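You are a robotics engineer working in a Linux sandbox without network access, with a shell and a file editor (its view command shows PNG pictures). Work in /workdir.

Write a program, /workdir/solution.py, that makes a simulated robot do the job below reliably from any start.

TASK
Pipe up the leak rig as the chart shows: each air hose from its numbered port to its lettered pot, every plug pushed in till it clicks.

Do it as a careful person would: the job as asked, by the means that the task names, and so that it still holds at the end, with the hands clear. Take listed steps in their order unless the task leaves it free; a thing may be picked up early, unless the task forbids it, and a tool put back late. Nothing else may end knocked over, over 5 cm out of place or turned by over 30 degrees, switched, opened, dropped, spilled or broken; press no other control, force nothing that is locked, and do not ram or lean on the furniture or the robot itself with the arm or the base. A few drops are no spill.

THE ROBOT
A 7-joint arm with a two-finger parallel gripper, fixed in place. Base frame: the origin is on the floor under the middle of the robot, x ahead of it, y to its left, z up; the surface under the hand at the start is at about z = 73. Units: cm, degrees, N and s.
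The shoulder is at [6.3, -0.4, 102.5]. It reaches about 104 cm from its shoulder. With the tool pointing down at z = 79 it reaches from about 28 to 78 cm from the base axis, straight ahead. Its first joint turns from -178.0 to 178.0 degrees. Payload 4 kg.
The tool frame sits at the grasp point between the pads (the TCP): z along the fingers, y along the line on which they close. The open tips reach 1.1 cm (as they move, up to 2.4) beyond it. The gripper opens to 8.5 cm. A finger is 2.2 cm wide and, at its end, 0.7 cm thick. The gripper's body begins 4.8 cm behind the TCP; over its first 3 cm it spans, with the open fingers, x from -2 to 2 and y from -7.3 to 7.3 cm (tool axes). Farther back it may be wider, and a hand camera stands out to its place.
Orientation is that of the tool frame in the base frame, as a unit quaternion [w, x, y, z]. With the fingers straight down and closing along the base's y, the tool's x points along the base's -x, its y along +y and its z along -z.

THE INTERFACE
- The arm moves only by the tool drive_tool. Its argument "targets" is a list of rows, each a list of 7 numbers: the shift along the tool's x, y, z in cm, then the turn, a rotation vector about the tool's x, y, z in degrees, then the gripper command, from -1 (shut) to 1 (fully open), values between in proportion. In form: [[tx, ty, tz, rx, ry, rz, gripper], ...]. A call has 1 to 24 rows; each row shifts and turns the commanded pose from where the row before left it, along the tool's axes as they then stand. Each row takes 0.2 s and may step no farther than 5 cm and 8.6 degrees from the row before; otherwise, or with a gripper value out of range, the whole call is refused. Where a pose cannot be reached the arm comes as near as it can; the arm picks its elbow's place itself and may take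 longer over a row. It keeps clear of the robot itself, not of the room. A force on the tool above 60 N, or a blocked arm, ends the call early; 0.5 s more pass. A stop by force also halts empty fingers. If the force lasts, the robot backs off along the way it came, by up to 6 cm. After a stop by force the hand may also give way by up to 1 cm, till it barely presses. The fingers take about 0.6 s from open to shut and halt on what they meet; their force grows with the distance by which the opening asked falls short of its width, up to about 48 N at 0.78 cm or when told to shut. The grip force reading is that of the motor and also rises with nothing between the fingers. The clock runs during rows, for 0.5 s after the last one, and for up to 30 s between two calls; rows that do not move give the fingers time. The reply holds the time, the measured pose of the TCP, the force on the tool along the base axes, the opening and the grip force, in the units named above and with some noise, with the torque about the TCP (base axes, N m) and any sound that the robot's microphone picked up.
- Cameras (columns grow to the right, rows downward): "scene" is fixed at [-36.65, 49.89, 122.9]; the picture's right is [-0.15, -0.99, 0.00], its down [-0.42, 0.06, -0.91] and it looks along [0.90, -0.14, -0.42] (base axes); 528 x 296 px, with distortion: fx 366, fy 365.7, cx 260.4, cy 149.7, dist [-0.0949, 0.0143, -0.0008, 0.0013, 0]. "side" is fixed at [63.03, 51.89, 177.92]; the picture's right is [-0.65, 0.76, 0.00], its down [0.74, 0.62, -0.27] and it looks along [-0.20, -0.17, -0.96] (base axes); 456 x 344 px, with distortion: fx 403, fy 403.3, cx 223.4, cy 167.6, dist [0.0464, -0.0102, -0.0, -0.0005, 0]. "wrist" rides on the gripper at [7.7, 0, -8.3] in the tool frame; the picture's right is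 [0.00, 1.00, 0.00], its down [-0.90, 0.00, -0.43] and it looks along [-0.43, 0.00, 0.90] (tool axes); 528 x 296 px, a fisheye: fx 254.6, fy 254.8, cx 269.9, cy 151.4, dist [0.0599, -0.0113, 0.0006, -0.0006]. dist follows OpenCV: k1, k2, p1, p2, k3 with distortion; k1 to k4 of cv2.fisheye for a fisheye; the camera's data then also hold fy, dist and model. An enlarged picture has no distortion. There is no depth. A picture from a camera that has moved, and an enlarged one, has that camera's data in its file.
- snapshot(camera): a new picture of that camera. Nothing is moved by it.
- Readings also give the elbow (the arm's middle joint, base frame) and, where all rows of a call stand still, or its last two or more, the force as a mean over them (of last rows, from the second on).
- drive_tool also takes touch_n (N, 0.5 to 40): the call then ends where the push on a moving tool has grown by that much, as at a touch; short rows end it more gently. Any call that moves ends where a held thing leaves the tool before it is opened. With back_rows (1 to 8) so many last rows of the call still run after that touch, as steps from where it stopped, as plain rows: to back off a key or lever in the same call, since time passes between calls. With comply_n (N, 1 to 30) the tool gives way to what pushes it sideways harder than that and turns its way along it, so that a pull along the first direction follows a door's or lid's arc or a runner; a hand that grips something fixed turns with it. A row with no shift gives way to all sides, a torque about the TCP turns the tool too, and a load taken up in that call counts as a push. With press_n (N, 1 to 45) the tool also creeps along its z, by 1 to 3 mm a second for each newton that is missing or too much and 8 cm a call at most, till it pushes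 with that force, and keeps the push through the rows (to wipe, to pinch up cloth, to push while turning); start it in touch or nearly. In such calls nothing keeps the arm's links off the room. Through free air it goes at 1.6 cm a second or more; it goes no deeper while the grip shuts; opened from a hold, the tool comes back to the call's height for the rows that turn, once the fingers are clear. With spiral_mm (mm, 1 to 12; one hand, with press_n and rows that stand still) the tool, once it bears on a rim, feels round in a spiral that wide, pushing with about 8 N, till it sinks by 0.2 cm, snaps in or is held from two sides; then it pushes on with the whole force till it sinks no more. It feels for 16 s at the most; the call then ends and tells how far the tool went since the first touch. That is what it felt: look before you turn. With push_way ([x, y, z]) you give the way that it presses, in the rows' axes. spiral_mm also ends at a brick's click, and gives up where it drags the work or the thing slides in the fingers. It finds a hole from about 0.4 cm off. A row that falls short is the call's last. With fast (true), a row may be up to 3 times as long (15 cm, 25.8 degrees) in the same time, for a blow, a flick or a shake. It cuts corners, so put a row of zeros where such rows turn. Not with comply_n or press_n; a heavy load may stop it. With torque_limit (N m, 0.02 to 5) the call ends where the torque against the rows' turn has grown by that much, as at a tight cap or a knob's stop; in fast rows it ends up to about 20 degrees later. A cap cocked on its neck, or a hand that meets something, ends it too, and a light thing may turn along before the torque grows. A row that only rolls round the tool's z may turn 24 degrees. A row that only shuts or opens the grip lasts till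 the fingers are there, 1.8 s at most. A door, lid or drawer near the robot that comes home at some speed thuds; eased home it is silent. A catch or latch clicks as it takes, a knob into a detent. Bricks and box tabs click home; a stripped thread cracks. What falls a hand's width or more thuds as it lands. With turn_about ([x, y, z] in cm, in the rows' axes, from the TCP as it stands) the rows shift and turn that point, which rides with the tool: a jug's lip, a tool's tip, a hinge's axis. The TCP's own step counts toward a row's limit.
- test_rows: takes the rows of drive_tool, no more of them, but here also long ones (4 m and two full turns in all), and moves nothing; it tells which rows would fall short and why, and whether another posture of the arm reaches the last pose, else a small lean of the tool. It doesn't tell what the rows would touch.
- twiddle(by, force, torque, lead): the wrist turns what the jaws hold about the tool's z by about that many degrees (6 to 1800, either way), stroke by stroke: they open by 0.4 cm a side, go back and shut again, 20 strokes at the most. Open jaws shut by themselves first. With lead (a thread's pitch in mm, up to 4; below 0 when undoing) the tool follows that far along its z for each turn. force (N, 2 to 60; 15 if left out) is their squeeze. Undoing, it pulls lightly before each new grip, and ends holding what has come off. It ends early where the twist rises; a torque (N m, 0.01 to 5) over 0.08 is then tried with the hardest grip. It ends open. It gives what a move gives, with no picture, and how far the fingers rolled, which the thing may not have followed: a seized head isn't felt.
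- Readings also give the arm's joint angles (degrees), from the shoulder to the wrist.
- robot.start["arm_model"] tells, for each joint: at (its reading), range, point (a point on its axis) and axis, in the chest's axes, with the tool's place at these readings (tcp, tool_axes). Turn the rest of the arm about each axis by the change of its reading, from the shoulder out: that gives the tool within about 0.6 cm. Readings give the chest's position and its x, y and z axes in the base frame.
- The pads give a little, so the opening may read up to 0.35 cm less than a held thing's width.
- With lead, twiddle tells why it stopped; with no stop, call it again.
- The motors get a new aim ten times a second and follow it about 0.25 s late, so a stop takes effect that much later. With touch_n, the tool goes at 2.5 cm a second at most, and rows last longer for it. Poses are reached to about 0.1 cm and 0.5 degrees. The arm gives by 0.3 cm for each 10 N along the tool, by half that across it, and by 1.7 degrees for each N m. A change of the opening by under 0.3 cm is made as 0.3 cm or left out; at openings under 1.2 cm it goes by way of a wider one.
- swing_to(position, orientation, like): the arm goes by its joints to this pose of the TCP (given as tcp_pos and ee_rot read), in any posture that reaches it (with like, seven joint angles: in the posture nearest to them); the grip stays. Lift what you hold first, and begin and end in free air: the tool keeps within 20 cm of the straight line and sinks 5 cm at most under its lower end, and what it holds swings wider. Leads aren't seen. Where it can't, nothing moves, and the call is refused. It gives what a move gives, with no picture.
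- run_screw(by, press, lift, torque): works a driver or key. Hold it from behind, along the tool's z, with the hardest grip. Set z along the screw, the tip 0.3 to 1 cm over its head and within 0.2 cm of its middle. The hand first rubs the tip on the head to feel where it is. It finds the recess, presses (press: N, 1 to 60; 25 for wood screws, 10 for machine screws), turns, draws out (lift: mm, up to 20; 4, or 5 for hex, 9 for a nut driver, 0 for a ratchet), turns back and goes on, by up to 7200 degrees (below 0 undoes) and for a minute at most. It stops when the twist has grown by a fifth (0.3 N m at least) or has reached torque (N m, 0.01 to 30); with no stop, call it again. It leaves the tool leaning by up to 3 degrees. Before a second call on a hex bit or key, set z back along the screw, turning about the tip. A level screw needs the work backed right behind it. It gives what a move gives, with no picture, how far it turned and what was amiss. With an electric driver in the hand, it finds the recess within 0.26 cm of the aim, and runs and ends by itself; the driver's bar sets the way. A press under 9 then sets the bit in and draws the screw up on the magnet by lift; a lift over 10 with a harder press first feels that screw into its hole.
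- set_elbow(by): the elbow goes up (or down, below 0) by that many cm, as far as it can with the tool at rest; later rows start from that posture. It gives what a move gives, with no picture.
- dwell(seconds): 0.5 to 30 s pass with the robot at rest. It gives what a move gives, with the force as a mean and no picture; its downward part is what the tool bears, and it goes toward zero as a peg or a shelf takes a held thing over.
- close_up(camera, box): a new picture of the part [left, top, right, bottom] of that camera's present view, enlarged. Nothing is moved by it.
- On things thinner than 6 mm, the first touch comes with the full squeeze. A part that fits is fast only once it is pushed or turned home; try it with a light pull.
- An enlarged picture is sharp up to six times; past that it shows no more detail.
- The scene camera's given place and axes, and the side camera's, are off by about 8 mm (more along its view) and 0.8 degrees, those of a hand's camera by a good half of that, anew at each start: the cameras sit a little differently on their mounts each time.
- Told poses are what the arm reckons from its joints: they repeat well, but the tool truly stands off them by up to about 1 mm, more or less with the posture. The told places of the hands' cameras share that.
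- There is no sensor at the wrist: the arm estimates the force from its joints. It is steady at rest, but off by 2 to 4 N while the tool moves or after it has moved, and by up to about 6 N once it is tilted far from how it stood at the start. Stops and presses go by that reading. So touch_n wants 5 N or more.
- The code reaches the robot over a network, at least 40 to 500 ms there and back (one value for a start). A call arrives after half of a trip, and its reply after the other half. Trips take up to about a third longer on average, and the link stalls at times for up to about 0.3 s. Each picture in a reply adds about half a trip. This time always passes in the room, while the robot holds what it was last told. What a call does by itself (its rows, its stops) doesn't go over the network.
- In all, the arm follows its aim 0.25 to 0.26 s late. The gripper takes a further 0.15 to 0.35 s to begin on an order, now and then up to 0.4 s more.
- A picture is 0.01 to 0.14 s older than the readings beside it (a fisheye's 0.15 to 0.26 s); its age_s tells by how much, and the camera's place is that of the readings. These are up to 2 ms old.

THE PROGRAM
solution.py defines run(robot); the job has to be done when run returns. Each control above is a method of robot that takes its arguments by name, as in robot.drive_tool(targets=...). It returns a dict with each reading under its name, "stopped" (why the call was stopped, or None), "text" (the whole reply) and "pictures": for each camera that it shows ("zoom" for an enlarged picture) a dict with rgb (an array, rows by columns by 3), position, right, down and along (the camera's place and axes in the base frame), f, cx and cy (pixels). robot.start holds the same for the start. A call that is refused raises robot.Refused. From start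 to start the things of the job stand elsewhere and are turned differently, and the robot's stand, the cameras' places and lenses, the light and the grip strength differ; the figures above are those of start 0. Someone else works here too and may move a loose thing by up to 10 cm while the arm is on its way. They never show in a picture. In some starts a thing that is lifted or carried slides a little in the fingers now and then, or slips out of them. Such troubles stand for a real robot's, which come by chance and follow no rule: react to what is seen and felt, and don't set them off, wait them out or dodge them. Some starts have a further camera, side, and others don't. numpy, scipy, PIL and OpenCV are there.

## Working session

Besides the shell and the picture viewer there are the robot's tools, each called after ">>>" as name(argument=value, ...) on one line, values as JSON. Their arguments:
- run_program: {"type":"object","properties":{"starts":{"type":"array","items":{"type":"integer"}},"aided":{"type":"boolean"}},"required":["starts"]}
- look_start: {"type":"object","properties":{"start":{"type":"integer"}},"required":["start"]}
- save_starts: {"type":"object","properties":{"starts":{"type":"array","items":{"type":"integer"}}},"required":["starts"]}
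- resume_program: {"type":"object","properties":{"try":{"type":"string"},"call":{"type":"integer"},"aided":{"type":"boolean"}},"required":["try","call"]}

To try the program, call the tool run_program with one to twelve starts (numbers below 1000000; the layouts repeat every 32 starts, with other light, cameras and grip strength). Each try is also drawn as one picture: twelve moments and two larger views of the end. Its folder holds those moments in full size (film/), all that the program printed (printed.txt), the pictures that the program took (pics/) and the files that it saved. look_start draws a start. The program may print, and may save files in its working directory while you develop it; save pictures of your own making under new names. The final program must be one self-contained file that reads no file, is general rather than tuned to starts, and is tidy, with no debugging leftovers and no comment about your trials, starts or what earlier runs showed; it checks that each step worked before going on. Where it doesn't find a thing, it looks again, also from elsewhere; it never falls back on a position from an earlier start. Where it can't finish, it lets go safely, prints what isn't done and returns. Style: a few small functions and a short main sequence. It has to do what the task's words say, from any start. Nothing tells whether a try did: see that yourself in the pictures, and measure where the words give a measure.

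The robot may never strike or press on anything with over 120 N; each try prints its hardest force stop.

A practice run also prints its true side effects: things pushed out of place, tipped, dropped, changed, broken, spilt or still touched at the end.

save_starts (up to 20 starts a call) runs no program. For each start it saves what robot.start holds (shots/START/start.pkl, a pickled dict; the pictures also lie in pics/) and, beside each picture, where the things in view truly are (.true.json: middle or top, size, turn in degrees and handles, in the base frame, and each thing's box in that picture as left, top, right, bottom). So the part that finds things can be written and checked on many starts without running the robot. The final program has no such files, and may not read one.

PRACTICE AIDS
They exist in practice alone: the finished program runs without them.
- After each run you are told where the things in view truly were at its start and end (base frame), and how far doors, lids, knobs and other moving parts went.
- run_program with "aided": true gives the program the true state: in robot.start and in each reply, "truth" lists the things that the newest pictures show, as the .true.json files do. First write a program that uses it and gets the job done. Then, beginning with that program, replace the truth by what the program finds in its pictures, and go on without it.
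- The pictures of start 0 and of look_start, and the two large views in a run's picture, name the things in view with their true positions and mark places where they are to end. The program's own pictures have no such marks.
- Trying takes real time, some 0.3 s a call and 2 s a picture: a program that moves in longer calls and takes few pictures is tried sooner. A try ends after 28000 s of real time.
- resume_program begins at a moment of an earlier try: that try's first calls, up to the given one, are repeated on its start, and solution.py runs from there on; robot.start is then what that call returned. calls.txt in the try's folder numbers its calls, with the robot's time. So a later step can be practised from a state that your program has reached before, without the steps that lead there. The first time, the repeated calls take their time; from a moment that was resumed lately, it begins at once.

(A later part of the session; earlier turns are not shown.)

```bash
cd /workdir && cat src/c_see.py
```

```text
# ---------------------------------------------------------------- seeing

class View:
    """An enlarged picture of the wrist camera, with the tool's pose when it was taken."""

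    def __init__(self, picture, tcp, tool, opening):
        self.rgb = picture["rgb"].astype(np.float32)
        self.f, self.centre = picture["f"], np.array([picture["cx"], picture["cy"]])
        self.tcp, self.tool, self.opening = tcp, tool, opening
        self.told = np.array(picture["position"]), frame(np.array(picture["along"]), np.array(picture["right"]))
        self.position, self.axes = self.told

    def corrected(self, error):
        """Allow for the way the camera sits on its mount: a shift and a turn in the tool frame."""
        self.position = self.told[0] + self.tool @ error[:3]
        self.axes = turn(self.tool @ error[3:]) @ self.told[1]
        return self

    def project(self, points):
        local = (points - self.position) @ self.axes
        return local[..., :2] / np.maximum(local[..., 2:], 0.1) * self.f + self.centre

    def ray(self, pixels):
        flat = (pixels - self.centre) / self.f
        return unit(np.concatenate([flat, np.ones_like(flat[..., :1])], axis=-1) @ self.axes.T)

    def on_level(self, pixels, height):
        ray = self.ray(pixels)
        return self.position + ray * (height - self.position[2]) / ray[..., 2:]

    def scale(self, points):
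        """Pixels to a cm at these points."""
        return self.f / np.maximum((points - self.position) @ self.axes[:, 2], 0.1)

    def sample(self, image, points, outside=0.0):
        """The image's values where the points show."""
        x, y = np.moveaxis(np.rint(self.project(points)).astype(int), -1, 0)
        inside = (x >= 0) & (y >= 0) & (x < image.shape[1]) & (y < image.shape[0])
        values = image[y * inside, x * inside].astype(np.float32)
        values[~inside] = outside
        return values

    @cached_property
    def balanced(self):
        """The picture relative to its paler half, which takes out brightness and colour cast."""
        pixels = self.rgb[::4, ::4].reshape(-1, 3)
        lowest = pixels.min(axis=1)
        return cv2.GaussianBlur(self.rgb, (0, 0), 0.6) / np.median(pixels[lowest >= np.percentile(lowest, 60)], axis=0)

    @cached_property
    def paint(self):
        """For each hose colour, for brass and for teal: how far each pixel has it, from 0 to 1."""
        red, green, blue = np.moveaxis(self.balanced + 0.04, -1, 0)
        brass = ramp(red / blue, 1.2, 1.6) * ramp(green / blue, 1.15, 1.4) * ramp(red / green, 0.9, 1.05)
        most, least = self.balanced.max(axis=-1), self.balanced.min(axis=-1)
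        return {"red": ramp(red / green, 1.35, 1.85) * ramp(green / blue, 1.7, 1.4),
                "yellow": brass, "brass": brass,
                "green": ramp(green / red, 1.1, 1.45) * ramp(green / blue, 1.08, 1.35),
                "blue": ramp(blue / red, 1.15, 1.55) * ramp(blue / green, 1.08, 1.28),
                "black": ramp(most, 0.68, 0.45) * ramp(most - least, 0.17, 0.1),
                "teal": ramp(green / red, 1.25, 1.5) * ramp(blue / green, 1.35, 1.25) * ramp(blue / green, 0.9, 1.0)}

    @cached_property
    def clear(self):
        """1 where the fingers don't hide the scene."""
        mask, spheres = np.ones(self.rgb.shape[:2], np.uint8), hand_spheres(self.opening)
        for side in (-1, 1):
            finger = spheres[(spheres[:, 1] * side > 0) & (spheres[:, 2] > -3)]
            corners = (finger[:, None, :3] + grid(*[(-1, 1)] * 3) * finger[:, None, 3:]).reshape(-1, 3)
            corners[:, 2] = np.minimum(corners[:, 2], 2.5 - 1.1 * (self.opening / FULL_OPENING) ** 3)
            pixels = self.project(corners @ self.tool.T + self.tcp).clip(-3000, 3000)
            cv2.fillConvexPoly(mask, cv2.convexHull(pixels.astype(np.int32)), 0)
        return mask


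def ramp(value, low, high):
    return np.clip((value - low) / (high - low), 0, 1)


def rings(view):
    """The pixels of the holes that have a brass ring round them."""
    red, green, blue = np.moveaxis(view.rgb + 4, -1, 0)
    brass = (np.minimum(red, green * 1.15) - blue) / red
    found = []
    for level in np.median(brass) + np.array([0.25, 0.33, 0.41]):
        contours, links = cv2.findContours((brass > level).astype(np.uint8), cv2.RETR_CCOMP, cv2.CHAIN_APPROX_NONE)
        for contour in (c for i, c in enumerate(contours) if links[0, i, 3] < 0 and len(c) >= 14):
            (x, y), size, _ = cv2.fitEllipse(contour)
            if min(size) < max(5, max(size) / 1.7) or cv2.contourArea(contour) < 0.7 * size[0] * size[1]:
                continue
            rows, columns = np.ogrid[:red.shape[0], :red.shape[1]]
            rows, columns = np.nonzero(np.hypot(columns - x, rows - y) < 0.37 * max(size))
            values = red[rows, columns]
            bright = np.percentile(values, 85)
            dark = np.clip(0.8 * bright - values, 0, 0.3 * bright)
            if dark.sum() > 0.03 * bright * len(values):
                hole = np.array([columns @ dark, rows @ dark]) / dark.sum()
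                if norm(hole - (x, y)) < 0.12 * max(size) and all(norm(hole - other) > 4 for other in found):
                    found.append(hole)
    return np.reshape(found, (-1, 2))


def match_rig(view, table):
    """From the pattern of rings in one picture: how many sockets show, and the rig's origin and axes."""
    model, holes = np.array(list(SOCKETS.values())), rings(view)
    levels = view.on_level(holes[:, None], table + model[:, 2:])
    best = (0, 0, None, None)
    for i, j, k in product(range(len(holes)), range(len(holes)), (0, 1, 2, 5, 6, 7)):
        step = levels[j, k + 2] - levels[i, k]
        if abs(norm(step) - 12) < 0.8:
            axes = frame(UP, step)
            origin = (levels[i, k] + levels[j, k + 2]) / 2 - axes @ model[k + 1]
            misses = norm(levels - (model @ axes.T + origin)).min(axis=0)
            score = np.clip(1 - (misses / 1.5) ** 2, 0, 1).sum() + 0.5 * unit(origin * [1, 1, 0]) @ axes[:, 1]
            if score > best[0]:
                best = (score, np.sum(misses < 1.2), origin, axes)
    return best[1:]


def find_rig(arm, bench):
    """Look down from high up, first where the hand is and then farther round, till the whole rig shows."""
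    first = bearing(arm.tcp)
    for radius, offset in product((58, 45, 70), (0, 28, -28, 56, -56, 84, -84)):
        spot = heading(first + offset) * radius + UP * bench.origin[2]
        for roll, enough in ((None, 10), (first, 10), (first + 120, 9), (first - 120, 9)):
            view = arm.look(spot, 0.2 * unit(spot * [1, 1, 0]) - UP, 50, 32, roll)
            count, origin, axes = match_rig(view, bench.origin[2]) if view else (0, None, None)
            if count >= enough:
                bench.origin, bench.axes, bench.found = origin, axes, True
                return
            if count < 6:
                break
            spot = origin + 6.5 * axes[:, 1]
    raise Trouble("the rig was not found")


def measure_rig(arm, bench):
    """Fit the rig's pose, and the camera's error, to the rings seen from several sides."""
    model, sightings = np.array(list(SOCKETS.values())), []
    for x, y, distance, roll in ((0, 0.1, 34, 90), (0.5, 0.1, 32, 0), (0, 0.6, 30, 90), (-0.5, 0.1, 32, 180),
                                 (0, 0, 28, 220), (0, 0.3, 38, -30), (0, -0.2, 28, 10)):
        view = arm.look(bench.world([0, 6.5, 5]), bench.axes @ [x, y, -1], distance, 17,
                        roll + bearing(bench.axes[:, 0]))
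        for hole in rings(view) if view else []:
            misses = norm(view.project(bench.world(model)) - hole) / view.scale(bench.world(model))
            if misses.min() < 2.2:
                sightings.append((view, misses.argmin(), hole))
    if np.bincount([sighting[1] for sighting in sightings], minlength=len(model)).min() < 2:
        raise Trouble("not all of the rig's sockets were seen")

    def errors(x):
        rows = []
        for view, socket, hole in sightings:
            point = frame(UP, heading(x[3])) @ model[socket] + x[:3]
            rows.append((view.corrected(x[4:]).project(point) - hole) / view.scale(point))
        return np.append(rows, x[4:] * 0.02)
    fit = least_squares(errors, [*bench.origin, bearing(bench.axes[:, 0]), *np.zeros(6)], loss="soft_l1", f_scale=0.03)
    bench.origin, bench.axes, arm.camera_error = fit.x[:3], frame(UP, heading(fit.x[3])), fit.x[4:]
    note("rig", fit.x.round(3), len(sightings), np.median(np.abs(fit.fun)), np.abs(fit.fun).max())
    if np.median(np.abs(fit.fun)) > 0.06:
        raise Trouble("the sockets seen don't fit the rig")


def board_axes(bearings):
    along = heading(bearings)
    lean = np.radians(CHART_LEAN)
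    return frame(np.cross(along, UP) * np.cos(lean) + UP * np.sin(lean), along)


def match_chart(view, bench):
    """The pose of the board that fits its teal header, white face and ten dots best, and how well."""
    teal, pale = view.paint["teal"], ramp(view.balanced.min(axis=-1), 0.5, 0.75)
    span = np.linspace(-20.3, 20.3, 9)
    marks = [(teal, grid(span, (27.4, 30.0)), 1), (1 - teal, grid(span, (26.2, 31.3)), 0.5),
             (1 - teal, grid((-21.7, 21.7), (27.6, 29.8)), 0.5), (pale, grid(span, (1.6, 26.2)), 0.7),
             (1 - pale, np.array(list(CHART_DOTS.values())), 1)]
    best = np.append(bench.world([0, 32, 0])[:2], bearing(bench.axes[:, 0]))
    for reach, step, swivel, blur in ((36, 2, 44, 5), (8, 0.5, 8, 2), (0.8, 0.2, 1.6, 1)):
        shifts = np.arange(-reach, reach + step / 2, step)
        poses = best + grid(shifts, shifts, np.arange(-swivel, swivel + step, 2 * step))
        origins, axes = np.insert(poses[:, :2], 2, bench.origin[2], axis=1), board_axes(poses[:, 2])
        score = 0
        for image, spots, weight in marks:
            points = spots @ axes[..., :2].transpose(0, 2, 1) + origins[:, None]
            shown = view.sample(view.clear, points)
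            values = view.sample(cv2.GaussianBlur(image, (0, 0), blur), points) * shown
            score += weight * values.sum(axis=1) / (0.8 * shown.sum(axis=1) + 0.2 * len(spots))
        best = poses[score.argmax()]
    return (origins[score.argmax()], axes[score.argmax()]), score.max() / sum(mark[2] for mark in marks)


def read_dots(view, chart):
    """For each colour the port and the pot that its line joins, or None if the dots aren't plain."""
    dots = chart[0] + np.array(list(CHART_DOTS.values())) @ chart[1][:, :2].T
    around = dots[:, None] + grid(*[(-0.3, 0, 0.3)] * 2) @ chart[1][:, :2].T
    shares = np.array([view.sample(view.paint[colour] * view.clear, around).mean(axis=1) for colour in COLOURS])
    ends = [[name for name, best, share in zip(CHART_DOTS, shares.argmax(axis=0), row) if best == i and share > 0.5]
            for i, row in enumerate(shares)]
    if all(len(pair) == 2 and pair[0].isdigit() and pair[1].isalpha() for pair in ends):
        return dict(zip(COLOURS, ends))
    return None


def find_chart(arm, bench):
    """Look behind the rig for the chart's board."""
    for x, slope in product((-5, -30, 20), (0.7, 1.1)):
        view = arm.look(bench.world([x, 36, 12]), bench.axes @ [0, 1, -slope], 58, 38, bearing(bench.axes[:, 1]))
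        chart, score = match_chart(view, bench) if view else (None, 0)
        if score > 0.75:
            bench.chart = chart
            return
    raise Trouble("the chart was not found")


def read_chart(arm, bench):
    """Which port and pot each hose joins."""
    for distance, slope, side in ((52, 0.3, 0), (46, 0.6, 0), (52, 0.3, 0.4), (52, 0.3, -0.4), (60, 0.8, 0)):
        origin, axes = bench.chart
        middle, direction = origin + axes @ [-2, 15, 0], axes @ [side, 0, -1] - slope * UP
        view = arm.look(middle, direction, distance, 28, bearing(axes[:, 1]))
        chart, score = match_chart(view, bench) if view else (None, 0)
        routes = score > 0.8 and read_dots(view, chart)
        if routes:
            bench.chart = chart
            return routes
    raise Trouble("the chart could not be read")


def silhouette(origin, rays, centre, axis, blur):
    """How far each ray meets a plug's colour and its brass; centre and axis may hold several poses."""
    offset, cosine = centre - origin, axis @ rays.T
    sine = np.sqrt(np.clip(1 - cosine ** 2, 1e-3, 1))
    aside = np.abs(np.cross(axis, offset) @ rays.T) / sine
    along = (cosine * (offset @ rays.T) - np.sum(axis * offset, axis=-1, keepdims=True)) / sine

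    def part(start, end, radius):
        rim = np.sqrt(np.clip(radius ** 2 - aside ** 2, 0, None)) * np.abs(cosine)
        inside = np.minimum(radius - aside, rim + np.minimum(end * sine - along, along - start * sine))
        return ramp(inside, -blur, blur)
    barrel = np.maximum(part(BACK + 0.08, FRONT, BARREL_RADIUS), part(BACK, FRONT, 0.62))
    nose = np.maximum(part(FRONT, TIP - 0.12, NOSE_RADIUS), part(FRONT, TIP, 0.24))
    tail = np.maximum(part(TAIL + 0.33, BACK, 0.37), part(TAIL, BACK, 0.31))
    hose, away = part(TAIL - 2.2, TAIL, HOSE_RADIUS), cosine > 0
    brass = np.maximum(np.minimum(nose, 1 - barrel * away), np.minimum(tail, 1 - np.where(away, hose, barrel)))
    return np.minimum(barrel + nose + tail + hose, 1) - brass, brass


class Patch:
    """The pixels round a plug in one view."""

    def __init__(self, view, colour, spacing, centre, axis=None):
        steps = np.arange(-4, 4, spacing)
        flat = grid(steps, steps)
        if axis is not None:
            shown = axis @ view.axes[:, :2]
            flat = flat[(norm(across(flat, unit(shown))) < 1.5) & (flat @ unit(shown) > TAIL * norm(shown) - 1)]
        points = centre + flat[norm(flat) < 4] @ view.axes[:, :2].T
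        points = points[view.sample(view.clear, points) > 0]
        self.origin, self.rays, self.area = view.position, view.ray(np.rint(view.project(points))), spacing ** 2
        blur = spacing * view.scale(centre) / 2
        self.seen = [view.sample(cv2.GaussianBlur(view.paint[name], (0, 0), blur), points)
                     for name in (colour, "brass")]
        self.blur, self.like_brass = spacing * 1.1, colour == "yellow"

    def expected(self, centre, axis):
        colour, brass = silhouette(self.origin, self.rays, centre, axis, self.blur)
        return (colour + brass,) * 2 if self.like_brass else (colour, brass)

    def errors(self, centre, axis):
        return np.concatenate([(expected - seen) * weight for expected, seen, weight
                               in zip(self.expected(centre, axis), self.seen, (1.0, 1.5))], axis=-1)

    def agreement(self, centre, axis):
        """Areas seen and expected: of the colour, of the brass, and of a bare margin round the plug."""
        colour, brass = silhouette(self.origin, self.rays, centre, axis, 0.02)
        margin = (sum(silhouette(self.origin, self.rays, centre, axis, 0.5)) > 0) & (colour + brass == 0)
        return np.array([[colour @ self.seen[0], brass @ self.seen[1], margin @ (1 - self.seen[0])],
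                         [colour.sum(), brass.sum(), margin.sum()]]) * self.area


def quality(patches, centre, axis):
    """From 0 to 1: how well a plug at this pose shows in the patches."""
    seen, expected = sum(patch.agreement(centre, axis) for patch in patches)
    return np.prod(ramp(seen / (expected + 0.05), np.array([0.45, 0.1, 0.1]), np.array([0.93, 0.7, 0.85])))


def fit_plug(views, plug, stiffness=0.1, spacings=(0.16, 0.07), nod=0.1):
    """Move a plug's pose till its outline fits the views.

    The stiffness holds it to where it was; nod does that for its tilt toward the first camera."""
    sideways = frame(plug.axis, np.cross(plug.axis, plug.centre - views[0].position))[:, :2]
    x, weights = np.zeros(5), np.array([stiffness] * 4 + [nod])

    def pose(x):
        return plug.centre + x[:3], unit(plug.axis + sideways @ x[3:] / 2)
    for spacing in spacings:
        patches = [Patch(view, plug.colour, spacing, *pose(x)) for view in views]
        x = least_squares(lambda x: np.concatenate([*[p.errors(*pose(x)) * spacing for p in patches], x * weights]),
                          x, max_nfev=15, ftol=1e-4).x
    return Plug(plug.colour, *pose(x), quality(patches, *pose(x)))


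def plug_at(views, colour, middle):
    """The plug whose barrel has its middle about here."""
    axes = np.vstack([heading(np.arange(0, 360, 12 / np.cos(tilt))) * np.cos(tilt) + UP * np.sin(tilt)
                      for tilt in np.radians([-84, -66, -48, -30, -14, 0, 20, 45])])
    centres = middle - axes * (FRONT + BACK) / 2
    cost = sum(np.sum(Patch(view, colour, 0.3, middle).errors(centres, axes) ** 2, axis=1) for view in views)
    best = fit_plug(views, Plug(colour, centres[cost.argmin()], axes[cost.argmin()], 0), spacings=(0.16,))
    return fit_plug(views, best) if best.quality > 0.1 else best


def depths(view, colour, pixels_per_cm):
    """For each pixel: how far it lies inside (above 0) or outside the slim things of that colour."""
    mask = ((view.paint[colour] > 0.5) & (view.clear > 0)).astype(np.uint8)
    size = int(3.8 * pixels_per_cm) | 1
    mask -= cv2.morphologyEx(mask, cv2.MORPH_OPEN, np.ones((size, size), np.uint8))
    mask = cv2.morphologyEx(mask, cv2.MORPH_CLOSE, np.ones((3, 3), np.uint8))
    return cv2.distanceTransform(mask, cv2.DIST_L2, 5) - cv2.distanceTransform(1 - mask, cv2.DIST_L2, 5)


def can_be(bench, plug):
    """Whether a plug could be there: clear of solid things, or standing in a free socket."""
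    tip = plug.centre + TIP * plug.axis
    standing = plug.axis[2] < -0.9 and any(norm(tip - bench.socket(name) + 0.6 * UP) < 0.9
                                           for name in SOCKETS if name not in bench.seated)
    gaps = bench.distance(plug.centre + np.outer([BACK, FRONT, TIP], plug.axis))
    return standing or np.all(gaps > [0.15, 0.25, -0.3])


def plugs_among(views, bench, colour, cores):
    """The plugs that explain the points at which the views show something thick."""
    fits = []
    while len(cores) and len(fits) < 12:
        middle = cores[cKDTree(cores).query_ball_point(cores, 0.9, return_length=True).argmax()]
        plug = plug_at(views, colour, middle)
        fits.append(plug._replace(quality=plug.quality * can_be(bench, plug)))
        taken = norm(cores - middle) < 0.8
        if fits[-1].quality > 0.8:
            taken |= (norm(across(cores - plug.centre, plug.axis)) < 1.0) & (norm(cores - plug.centre) < 2.6)
        cores = cores[~taken]
    plugs = []
    for plug in sorted(fits, key=lambda fit: -fit.quality):
        if plug.quality > 0.4 and all(norm(plug.centre - other.centre) > 1.3 for other in plugs):
            plugs.append(plug)
    return plugs[:2]


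def hose_points(bench, colour, points):
    """Those points that lie on the table or, for a hose that has been handled, hang together as a piece of it."""
    keep = points[:, 2] < bench.origin[2] + 2
    if colour in bench.handled and len(points):
        tree = cKDTree(points)
        labels = connected_components(tree.sparse_distance_matrix(tree, 0.75))[1]
        keep |= np.bincount(labels)[labels] > 80
    return points[keep & (bench.distance(points) > 0.15)]


def read_scene(views, bench, spot, field, wanted):
    """The loose plugs of the wanted colours round the spot; the bench learns where all hoses run."""
    steps = np.arange(-field, field, 0.4)
    voxels = grid(steps, steps, np.arange(0.3, 22 if bench.seated else 9, 0.4))
    voxels = voxels[norm(voxels[:, :2]) < field] + [*spot[:2], bench.origin[2]]
    voxels = voxels[bench.inland(voxels) > -15]
    visible = np.array([view.sample(view.clear, voxels) > 0 for view in views])
    voxels, visible = voxels[visible.sum(axis=0) >= 2], visible[:, visible.sum(axis=0) >= 2]
    depth = np.array([view.sample(np.dstack([depths(view, colour, view.scale(spot)) for colour in COLOURS]), voxels).T
                      / view.scale(voxels) for view in views])
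    plugs = []
    for colour, inside in zip(COLOURS, depth.transpose(1, 0, 2)):
        near = voxels[np.all(visible & (inside > -0.15), axis=0)]
        known = bench.hoses.get(colour, np.empty((0, 3)))
        unseen = ~np.all([view.sample(view.clear, known) for view in views], axis=0)
        bench.hoses[colour] = np.vstack([known[unseen | (norm((known - spot)[:, :2]) > field)],
                                         hose_points(bench, colour, near)])
        if colour in wanted:
            thick = np.where(visible, ramp(inside, 0.25, 0.55), 0.4)
            cores = voxels[(thick.mean(axis=0) > 0.6) & (np.sort(thick, axis=0)[-2] > 0.6)]
            plugs += plugs_among(views, bench, colour, cores[bench.distance(cores) > 0.4])
    return plugs


def views_of(arm, spot, field, swivel=0):
    """Three pictures of the field (a radius) round a spot, from different sides; or none."""
    away, views = bearing(spot - arm.chain.shoulder) + swivel, []
    if arm.opening < FULL_OPENING:
        arm.grip(FULL_OPENING)
    for angle, tilt in ((0, 0.55), (105, 0.35), (-105, 0.35), (60, 0.7), (-60, 0.7)):
        view = arm.look(spot, heading(away + angle) * tilt - UP, max(28, 1.8 * field), field)
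        views += [view] if view else []
        if len(views) == 3:
            return views
    return []


def scan(arm, bench, spot, field, wanted, swivel=0):
    """Look at a spot and return the loose plugs of the wanted colours."""
    views = views_of(arm, spot, field, swivel)
    plugs = read_scene(views, bench, spot, field, wanted) if views else []
    bench.last_seen.update({plug.colour: plug.centre for plug in reversed(plugs)})
    return plugs


def survey(arm, bench):
    """Look either side of the rig for the hoses; where they lie, there is table."""
    for side in (-1, 1):
        scan(arm, bench, bench.world([side * 29, 7, 0]), 22, COLOURS)
    low = bench.soft()[bench.soft()[:, 2] < bench.origin[2] + 1]
    lying = low[cKDTree(low).query_ball_point(low, 1.0, return_length=True) > 4] if len(low) else low
    plate = bench.world(grid((-15.7, 15.7), (-4.9, 16.9), (0,)))
    bench.edges = ConvexHull(np.vstack([plate, bench.chart[0], lying])[:, :2]).equations


def bare_stretches(bench, colour):
    """The middles and directions of the thin, straight bits of a hose."""
    points, found = bench.hoses.get(colour, np.empty((0, 3))), []
    for point in points[bench.distance(points, table=False) > 1.2]:
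        if all(norm(point - middle) > 1.5 for middle, _ in found):
            near = points[norm(points - point) < 2.2]
            spread, axes = np.linalg.eigh(np.cov(near.T, bias=True) + 1e-6 * np.eye(3))
            if len(near) > 15 and spread[0] < 0.1 and spread[1] < 0.33 and spread[2] > 1.1:
                found.append((near.mean(axis=0), axes[:, 2]))
    return np.reshape(found, (-1, 2, 3))


def hose_end(bench, colour, anchor):
    """The farthest bit that shows of a hose, or None."""
    middles = bare_stretches(bench, colour)[:, 0]
    if len(middles) < 3:
        return None
    return middles[norm((middles - (bench.socket(anchor) if anchor else bench.origin))[:, :2]).argmax()]


def left_standing(arm, bench, colour, swivel):
    """The plug of this hose that was left in a socket short of its click, if it still stands there."""
    spot = bench.socket(bench.unclicked[colour]) + (FRONT + 0.5) * UP
    views = views_of(arm, spot, 13, swivel)
    if views:
        read_scene(views, bench, spot, 13, [])
        plug = fit_plug(views, Plug(colour, spot, -UP, 0), stiffness=1.0, nod=1.0)
        note("  standing", (plug.centre - spot) @ bench.axes, plug.axis @ bench.axes, plug.quality.round(2))
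        if plug.quality > 0.1 and can_be(bench, plug):
            return [plug]
    return []


def search_spots(bench, last, anchor):
    """Spots and fields to look at for a plug: where it last lay, then all round the rig."""
    first = last, 13 + 3 * min(len(bench.tried), 3)
    if anchor:
        first = (2 * last + bench.socket(anchor)) / 3 + 2 * UP, 18
    around = bench.world([(0, 6, 2), (-29, 7, 0), (29, 7, 0), (0, 26, 0), (30, 24, 0), (-30, 24, 0), (42, 8, 0)])
    return [first, *[(spot, 20) for spot in around[np.argsort(norm(around - last))]]]


def find_plugs(arm, bench, colour, anchor, go):
    """The loose plugs of a hose; none if only the hose itself shows.  Every other go searches on even then."""
    swivel, end = (0, 40, -40)[go % 3], None
    plugs = colour in bench.unclicked and (left_standing(arm, bench, colour, swivel)
                                           or left_standing(arm, bench, colour, swivel + 50))
    if plugs:
        return plugs
    bench.unclicked.pop(colour, None)
    for spot, field in search_spots(bench, bench.last_seen.pop(colour, bench.origin), anchor):
        plugs = scan(arm, bench, spot, field, [colour], swivel)
        if not plugs and end is None and (end := hose_end(bench, colour, anchor)) is not None:
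            plugs = scan(arm, bench, (end + spot) / 2, 22, [colour], swivel + 50)
        if plugs:
            return plugs
        if end is not None and go % 2 == 0:
            break
    if end is None:
        raise Trouble(f"the {colour} hose was not found")
    farther = hose_end(bench, colour, anchor)
    bench.last_seen[colour] = end if farther is None else farther
    return []


def sits_home(views, bench, socket):
    """Whether the views show the plug standing right down on this socket."""
    home = Plug(bench.seated[socket], bench.socket(socket) + FRONT * UP, -UP, 0)
    seen = fit_plug(views, home, stiffness=1.0, nod=1.0)
    note("  home", socket, (seen.centre - home.centre) @ bench.axes, seen.axis @ bench.axes, seen.quality.round(2))
    return seen.quality > 0.05 and norm(seen.centre - home.centre) < 0.35


def inspect_rig(arm, bench):
    """See how the hoses now run over the rig, and strike off any plug that is not home in two looks."""
    spot = bench.world([0, 6.5, 9])
    views = views_of(arm, spot, 19)
    for socket in [name for name in bench.seated if not (views and sits_home(views, bench, name))]:
        closer = views_of(arm, bench.socket(socket) + 2 * UP, 8, swivel=40)
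        if closer and not sits_home(closer, bench, socket):
            print(f"the plug is not home in socket {socket}")
            bench.last_seen[bench.seated.pop(socket)] = bench.socket(socket)
    if views:
        read_scene(views, bench, spot, 19, [])
```

```bash
cd /workdir && cat src/z_dbg.py; cat dev.py | head -80; cat e.sh d.sh mkres.py land2.py ed.py; ls runs | tail -30
```

```text
# ---- development only
import pickle, time, sys, os, copy, traceback, base64, zlib
np.set_printoptions(precision=2, suppress=True, linewidth=200, legacy='1.25')
LOG, G, T0, STATES, RESUME, SHOTS = [], {}, time.time(), [], None, True
_print = print
def note(*a):
    with open('dbg.txt', 'a') as f: _print(*a, file=f)
def print(*a):
    note('TROUBLE', *a); _print(*a, '@', G['arm'].robot.n)
def show(g): return g and (round(float(np.degrees(np.arctan2(*g.hold.axis[::2])))), g.opening, round(float(g.tool[2, 1]), 2), (g.out @ g.tool)[::2].round(1), round(float(g.out[2]), 1), round(float(g.cost), 1), g.q.round())
def true_offset(p):
    T = [t for t in G.get('truth') or [] if t.get('name') == 'hose plug']
    t = T and min(T, key=lambda t: norm(t['centre'] - p.centre))
    return T and f"true {(t['centre'] - p.centre) @ G['arm'].tool} tilt {t.get('tilt')} vs {np.degrees(np.arccos(abs(p.axis[2]))):.0f}"
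class Spy:
    def __init__(s, robot): s.r, s.start, s.Refused, s.n = robot, robot.start, robot.Refused, 0
    def __getattr__(s, k):
        def call(**kw):
            try: r = getattr(s.r, k)(**kw)
            except s.Refused as e: note('   !! refused', k, str(e)[:30], G['arm'].q.round(), np.round(kw.get('like', 0))); raise
            s.n += 1
            if k == 'swing_to' and np.abs(np.array(r['joint angles']) - kw['like']).max() > 10: note('   !! other posture', np.round(kw['like']), np.round(r['joint angles']))
            if r.get('stopped'): note('   !!', k, r['stopped'], '@', s.n)
            if 'out of reach' in r.get('text', ''): note('   !! out of reach', r['joint angles'])
            if r.get('heard'): note('   heard', r['heard'], '@', s.n)
            if k == 'close_up' and kw['camera'] == 'wrist':
                a = G['arm']; f = sys._getframe(1); G['truth'] = r.get('truth')
                while f.f_code.co_name in ('picture', 'picture_at', 'look', 'look_at_plug', 'views_of'): f = f.f_back
                LOG.append(dict(tag=f"{f.f_code.co_name}@{s.n}", pic=r['pictures']['zoom'], tcp=a.tcp, tool=a.tool, width=a.width, truth=r.get('truth'), q=a.q, seated=dict(a.bench.seated)))
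            return r
        return call
def shot(tag, half=30):
    a = G['arm']; p = a.robot.start.get('pictures', {}).get('scene')
    if p is None or not SHOTS: return
    X = a.tcp * .5 + a.bench.world([0, 6, 6]) * .5; c = (X - p['position']) @ np.array([p['right'], p['down'], p['along']]).T
    u = c[:2] / c[2] * p['f'] + [p['cx'], p['cy']]; h = half * p['f'] / c[2]; H, W = p['rgb'].shape[:2]
    try: r = a.robot.close_up(camera='scene', box=[float(x) for x in (max(0, u[0] - h), max(0, u[1] - h * .6), min(W - 1, u[0] + h), min(H - 1, u[1] + h * .6))])
    except a.robot.Refused: return
    LOG.append(dict(tag=f"S-{tag}@{a.robot.n}", pic=r['pictures']['zoom'], truth=r.get('truth')))
def save():
    a = G['arm']; b = a.bench
    pickle.dump(dict(log=LOG, origin=b.origin, axes=b.axes, chart=b.chart, err=a.camera_error, states=STATES, routes=G.get('routes'), start=a.robot.start), open('log.pkl', 'wb'))
def wrap(name, after=True):
    f = globals()[name]
    def g(*a, **k):
        if name == 'plug_in':
            A = G['arm']; note(f'== state {len(STATES)} call {A.robot.n} t={A.reply["time"]:.0f} real={time.time() - T0:.0f}')
            STATES.append(dict(call=A.robot.n, bench=copy.deepcopy(vars(A.bench)), err=A.camera_error, args=a[2:], opening=A.opening))
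        try: return f(*a, **k)
        finally:
            if after: shot(name)
    globals()[name] = g
for _n in ('hang_and_trail', 'arch_over', 'let_go'): wrap(_n)
wrap('plug_in', False)
_init, _look_round, _run = Arm.__init__, look_round, run
def _i(s, *a): _init(s, *a); G['arm'] = s
Arm.__init__ = _i
def look_round(arm, bench):
    if RESUME:
        vars(bench).update(RESUME['bench']); arm.camera_error = RESUME['err']; G['routes'] = RESUME['routes']
    else: G['routes'] = _look_round(arm, bench)
    return G['routes']
def run(robot):
    spy = Spy(robot)
    if RESUME:
        pics = {k: dict(v, rgb=np.zeros(v['rgb'], np.uint8)) for k, v in RESUME['start']['pictures'].items()}
        spy.start = {**RESUME['start'], **robot.start, 'pictures': pics}; spy.n = RESUME['call']
    try: _run(spy)
    except KeyError as e:
        if 'experiment' not in str(e): traceback.print_exc(file=sys.stdout)
    except Exception: traceback.print_exc(file=sys.stdout)
    finally:
        save(); _print('seated', ''.join(G['arm'].bench.seated), 'goes', len(STATES), 'real', round(time.time() - T0))
from lib import *
from lg import load
from show import tile
import glob,sys,time
np.set_printoptions(precision=2,suppress=True,linewidth=170)
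def bench_of(d):
    b=Bench(73.); b.origin,b.axes,b.chart,b.found=d['origin'],d['axes'],d['chart'],True; return b
def view_of(d,e): return View(e['pic'],e['tcp'],e['tool'],e['width']).corrected(d['err'])
def draw(v,plugs,b=None):
    im=np.ascontiguousarray(v.rgb[...,::-1].astype(np.uint8))
    if b is not None:
        for x,y in v.project(b.soft()).astype(int):
            if 0<=x<im.shape[1] and 0<=y<im.shape[0]: im[y,x]=(255,0,255)
    Y,X=np.mgrid[:im.shape[0],:im.shape[1]]; R=v.ray(np.stack([X,Y],-1).reshape(-1,2).astype(float))
    for p in plugs:
        for m,c in zip(silhouette(v.position,R,p.centre,p.axis,.01),((255,255,0),(255,255,255))):
            cv2.drawContours(im,cv2.findContours((m>.5).reshape(X.shape).astype(np.uint8),cv2.RETR_LIST,cv2.CHAIN_APPROX_NONE)[0],-1,c,1)
    cv2.drawContours(im,cv2.findContours(1-v.clear,cv2.RETR_LIST,cv2.CHAIN_APPROX_NONE)[0],-1,(0,255,0),1)
    return im
class Fake:
    Refused=KeyError
    def __init__(s,d): s.start=d['start']
def state_of(d,i):
    s=d['states'][i]; b=Bench(73.); vars(b).update(s['bench']); b.handled|=set(b.seated.values()); arm=Arm(Fake(d),b); arm.camera_error=s['err']; return arm,b
def scan_views(d,i):
    c=d['states'][i]['call']; L=[e for e in d['log'] if e['tag'].startswith('scan') and int(e['tag'].split('@')[1])>c][:3]
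    return L,[view_of(d,e) for e in L]
def cloud(b,path='v/c.png',plugs=()):
    S=11; im=np.full((S*(45+28),S*110,3),235,np.uint8); col=dict(red=(0,0,220),yellow=(0,190,220),green=(0,160,0),blue=(220,60,0),black=(0,0,0))
    top=lambda p:(int((p[0]+55)*S),int((33-p[1])*S)); side=lambda p:(int((p[0]+55)*S),int((72-p[2])*S))
    for n,s in SOCKETS.items(): cv2.circle(im,top(s),8,(120,120,120),1); cv2.circle(im,side(s),5,(120,120,120),1)
    if b.chart is not None:
        a,c=[b.local(b.chart[0]+k*21*b.chart[1][:,0]) for k in(-1,1)]; cv2.line(im,top(a),top(c),(120,120,0),2)
    for c,P in b.hoses.items():
        for p in b.local(P): cv2.circle(im,top(p),1,col[c],-1); cv2.circle(im,side(p),1,col[c],-1)
    for p in plugs: cv2.line(im,top(b.local(p.centre-2.3*p.axis)),top(b.local(p.centre+2.3*p.axis)),(255,0,255),1)
    cv2.imwrite(path,im)
sh d.sh $1 | grep -v -e '^ look' -e '^ short' -e '^ home' -e '^ carry' -e '^tcp_pos' -e '^ee_rot' -e '^force' -e '^mean f' -e '^ft_t' -e '^grip_w' -e '^finger_f' -e 'fetch None drag None' | sed 's/; the commanded pose.*@/ @/' | cut -c1-190
for r in "$@"; do grep -v -e '^    -\?[0-9]' -e 'rock 0' -e 'carry shift \[0. 0. 0.' runs/$r/dbg.txt | sed 's/array(//g; s/\])/]/g; s/  */ /g; s/\[ /[/g' | cut -c1-230; done
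# python3 mkres.py RUN STATE  -> src/t_res.py ; prints the call to resume from
import sys,pickle,base64,zlib,numpy as np
from lg import load
d=load(sys.argv[1]); s=dict(d['states'][int(sys.argv[2])]); st={k:v for k,v in d['start'].items() if k!='truth'}
st['pictures']={k:dict(v,rgb=v['rgb'].shape) for k,v in st['pictures'].items()}
s.update(start=st,routes=d['routes'])
open('src/t_res.py','w').write('RESUME = pickle.loads(zlib.decompress(base64.b64decode(%r)))\n'%base64.b64encode(zlib.compress(pickle.dumps(s))))
print('call',s['call'],s['args'])
import re,sys,glob,numpy as np
from lib import SOCKETS
np.set_printoptions(precision=1,suppress=True)
rows={}
def vecs(s): return [np.array(x.split(','),float) for x in re.findall(r'\[([^\[\]]*,[^\[\]]*,[^\[\]]*)\]',s) if x.count(',')==2]
for f in sorted(sum([glob.glob(f'runs/{p}*/dbg.txt') for p in sys.argv[1:]],[])):
    T=open(f).read().replace('array(','').split('== state')[1:]
    for a,b in zip(T,T[1:]):
        ha,hb=[re.search(r'^(red|yellow|green|blue|black) (.) \[(.*)',x,re.M) for x in (a,b)]
        m=re.search(r'lean \[([^\]]*)\] far end \[([^\]]*)\]',a)
        if not(ha and m) or 'heard snap' not in a or abs(float(m[2].split()[2])-.75)>.01: continue
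        lean=np.array(m[1].split(),float); far=np.array(m[2].split(),float); S=SOCKETS[ha[2]]
        P=vecs(ha[3]); ang=lambda v:np.degrees(np.arctan2(v[1],v[0]))
        q=vecs(hb[3]) if hb and hb[1]==ha[1] else []
        side='?'
        if len(P)>=4: side=f"{np.cross(P[1],P[2]-P[0])[2]:+.0f}"
        rows.setdefault(ha[1]+ha[2],[]).append((round(ang(lean)),round(ang(far-S)),side,f"{q[0]} a{ang(q[1]):.0f}" if q else 'none',f.split('/')[1][-7:]))
for k,v in rows.items():
    print(k)
    for x in sorted(v): print('   ',*x)
import re
def sub(path, old, new, count=1):
    s=open(path).read(); assert old in s,(path,old); open(path,'w').write(s.replace(old,new,count))
def put(path, name, text):
    """replace the function or method called name"""
    s=open(path).read(); m=re.search(r'^( *)def %s\(.*?(?=^\1(?:def |class |@|# ---)|^\S(?<=\n\S)|\Z)'%name,s,re.S|re.M)
    ind=m.group(1); L=s[m.start():].split('\n'); k=1
    while k<len(L) and (not L[k].strip() or L[k].startswith(ind+' ')): k+=1
    while not L[k-1].strip(): k-=1
    open(path,'w').write(s[:m.start()]+(text.strip('\n')+'\n' if text else '')+'\n'.join(L[k+(0 if text else (1 if ind else 2)):]))
A,B,C,D,Ee=('src/a_base.py','src/b_arm.py','src/c_see.py','src/d_plan.py','src/e_act.py')
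def rep(f,old,new):
    s=open(f).read(); assert s.count(old)==1,(f,old[:60],s.count(old)); open(f,'w').write(s.replace(old,new))
def between(f,a,b,new):
    s=open(f).read(); i=s.index(a); j=s.index(b,i) if b else len(s); open(f,'w').write(s[:i]+new+s[j:])
030_start1
030_start10
030_start14
030_start3
030_start5
030_start9
031_start1008
031_start1009
031_start1011
031_start1012
031_start1013
031_start1015
031_start1016
031_start1017
031_start1019
031_start1020
031_start1022
031_start1023
032_start2048
032_start2050
032_start2052
032_start2054
032_start2055
032_start2056
032_start2059
032_start2060
032_start2061
032_start2063
032_start2070
032_start2074
```

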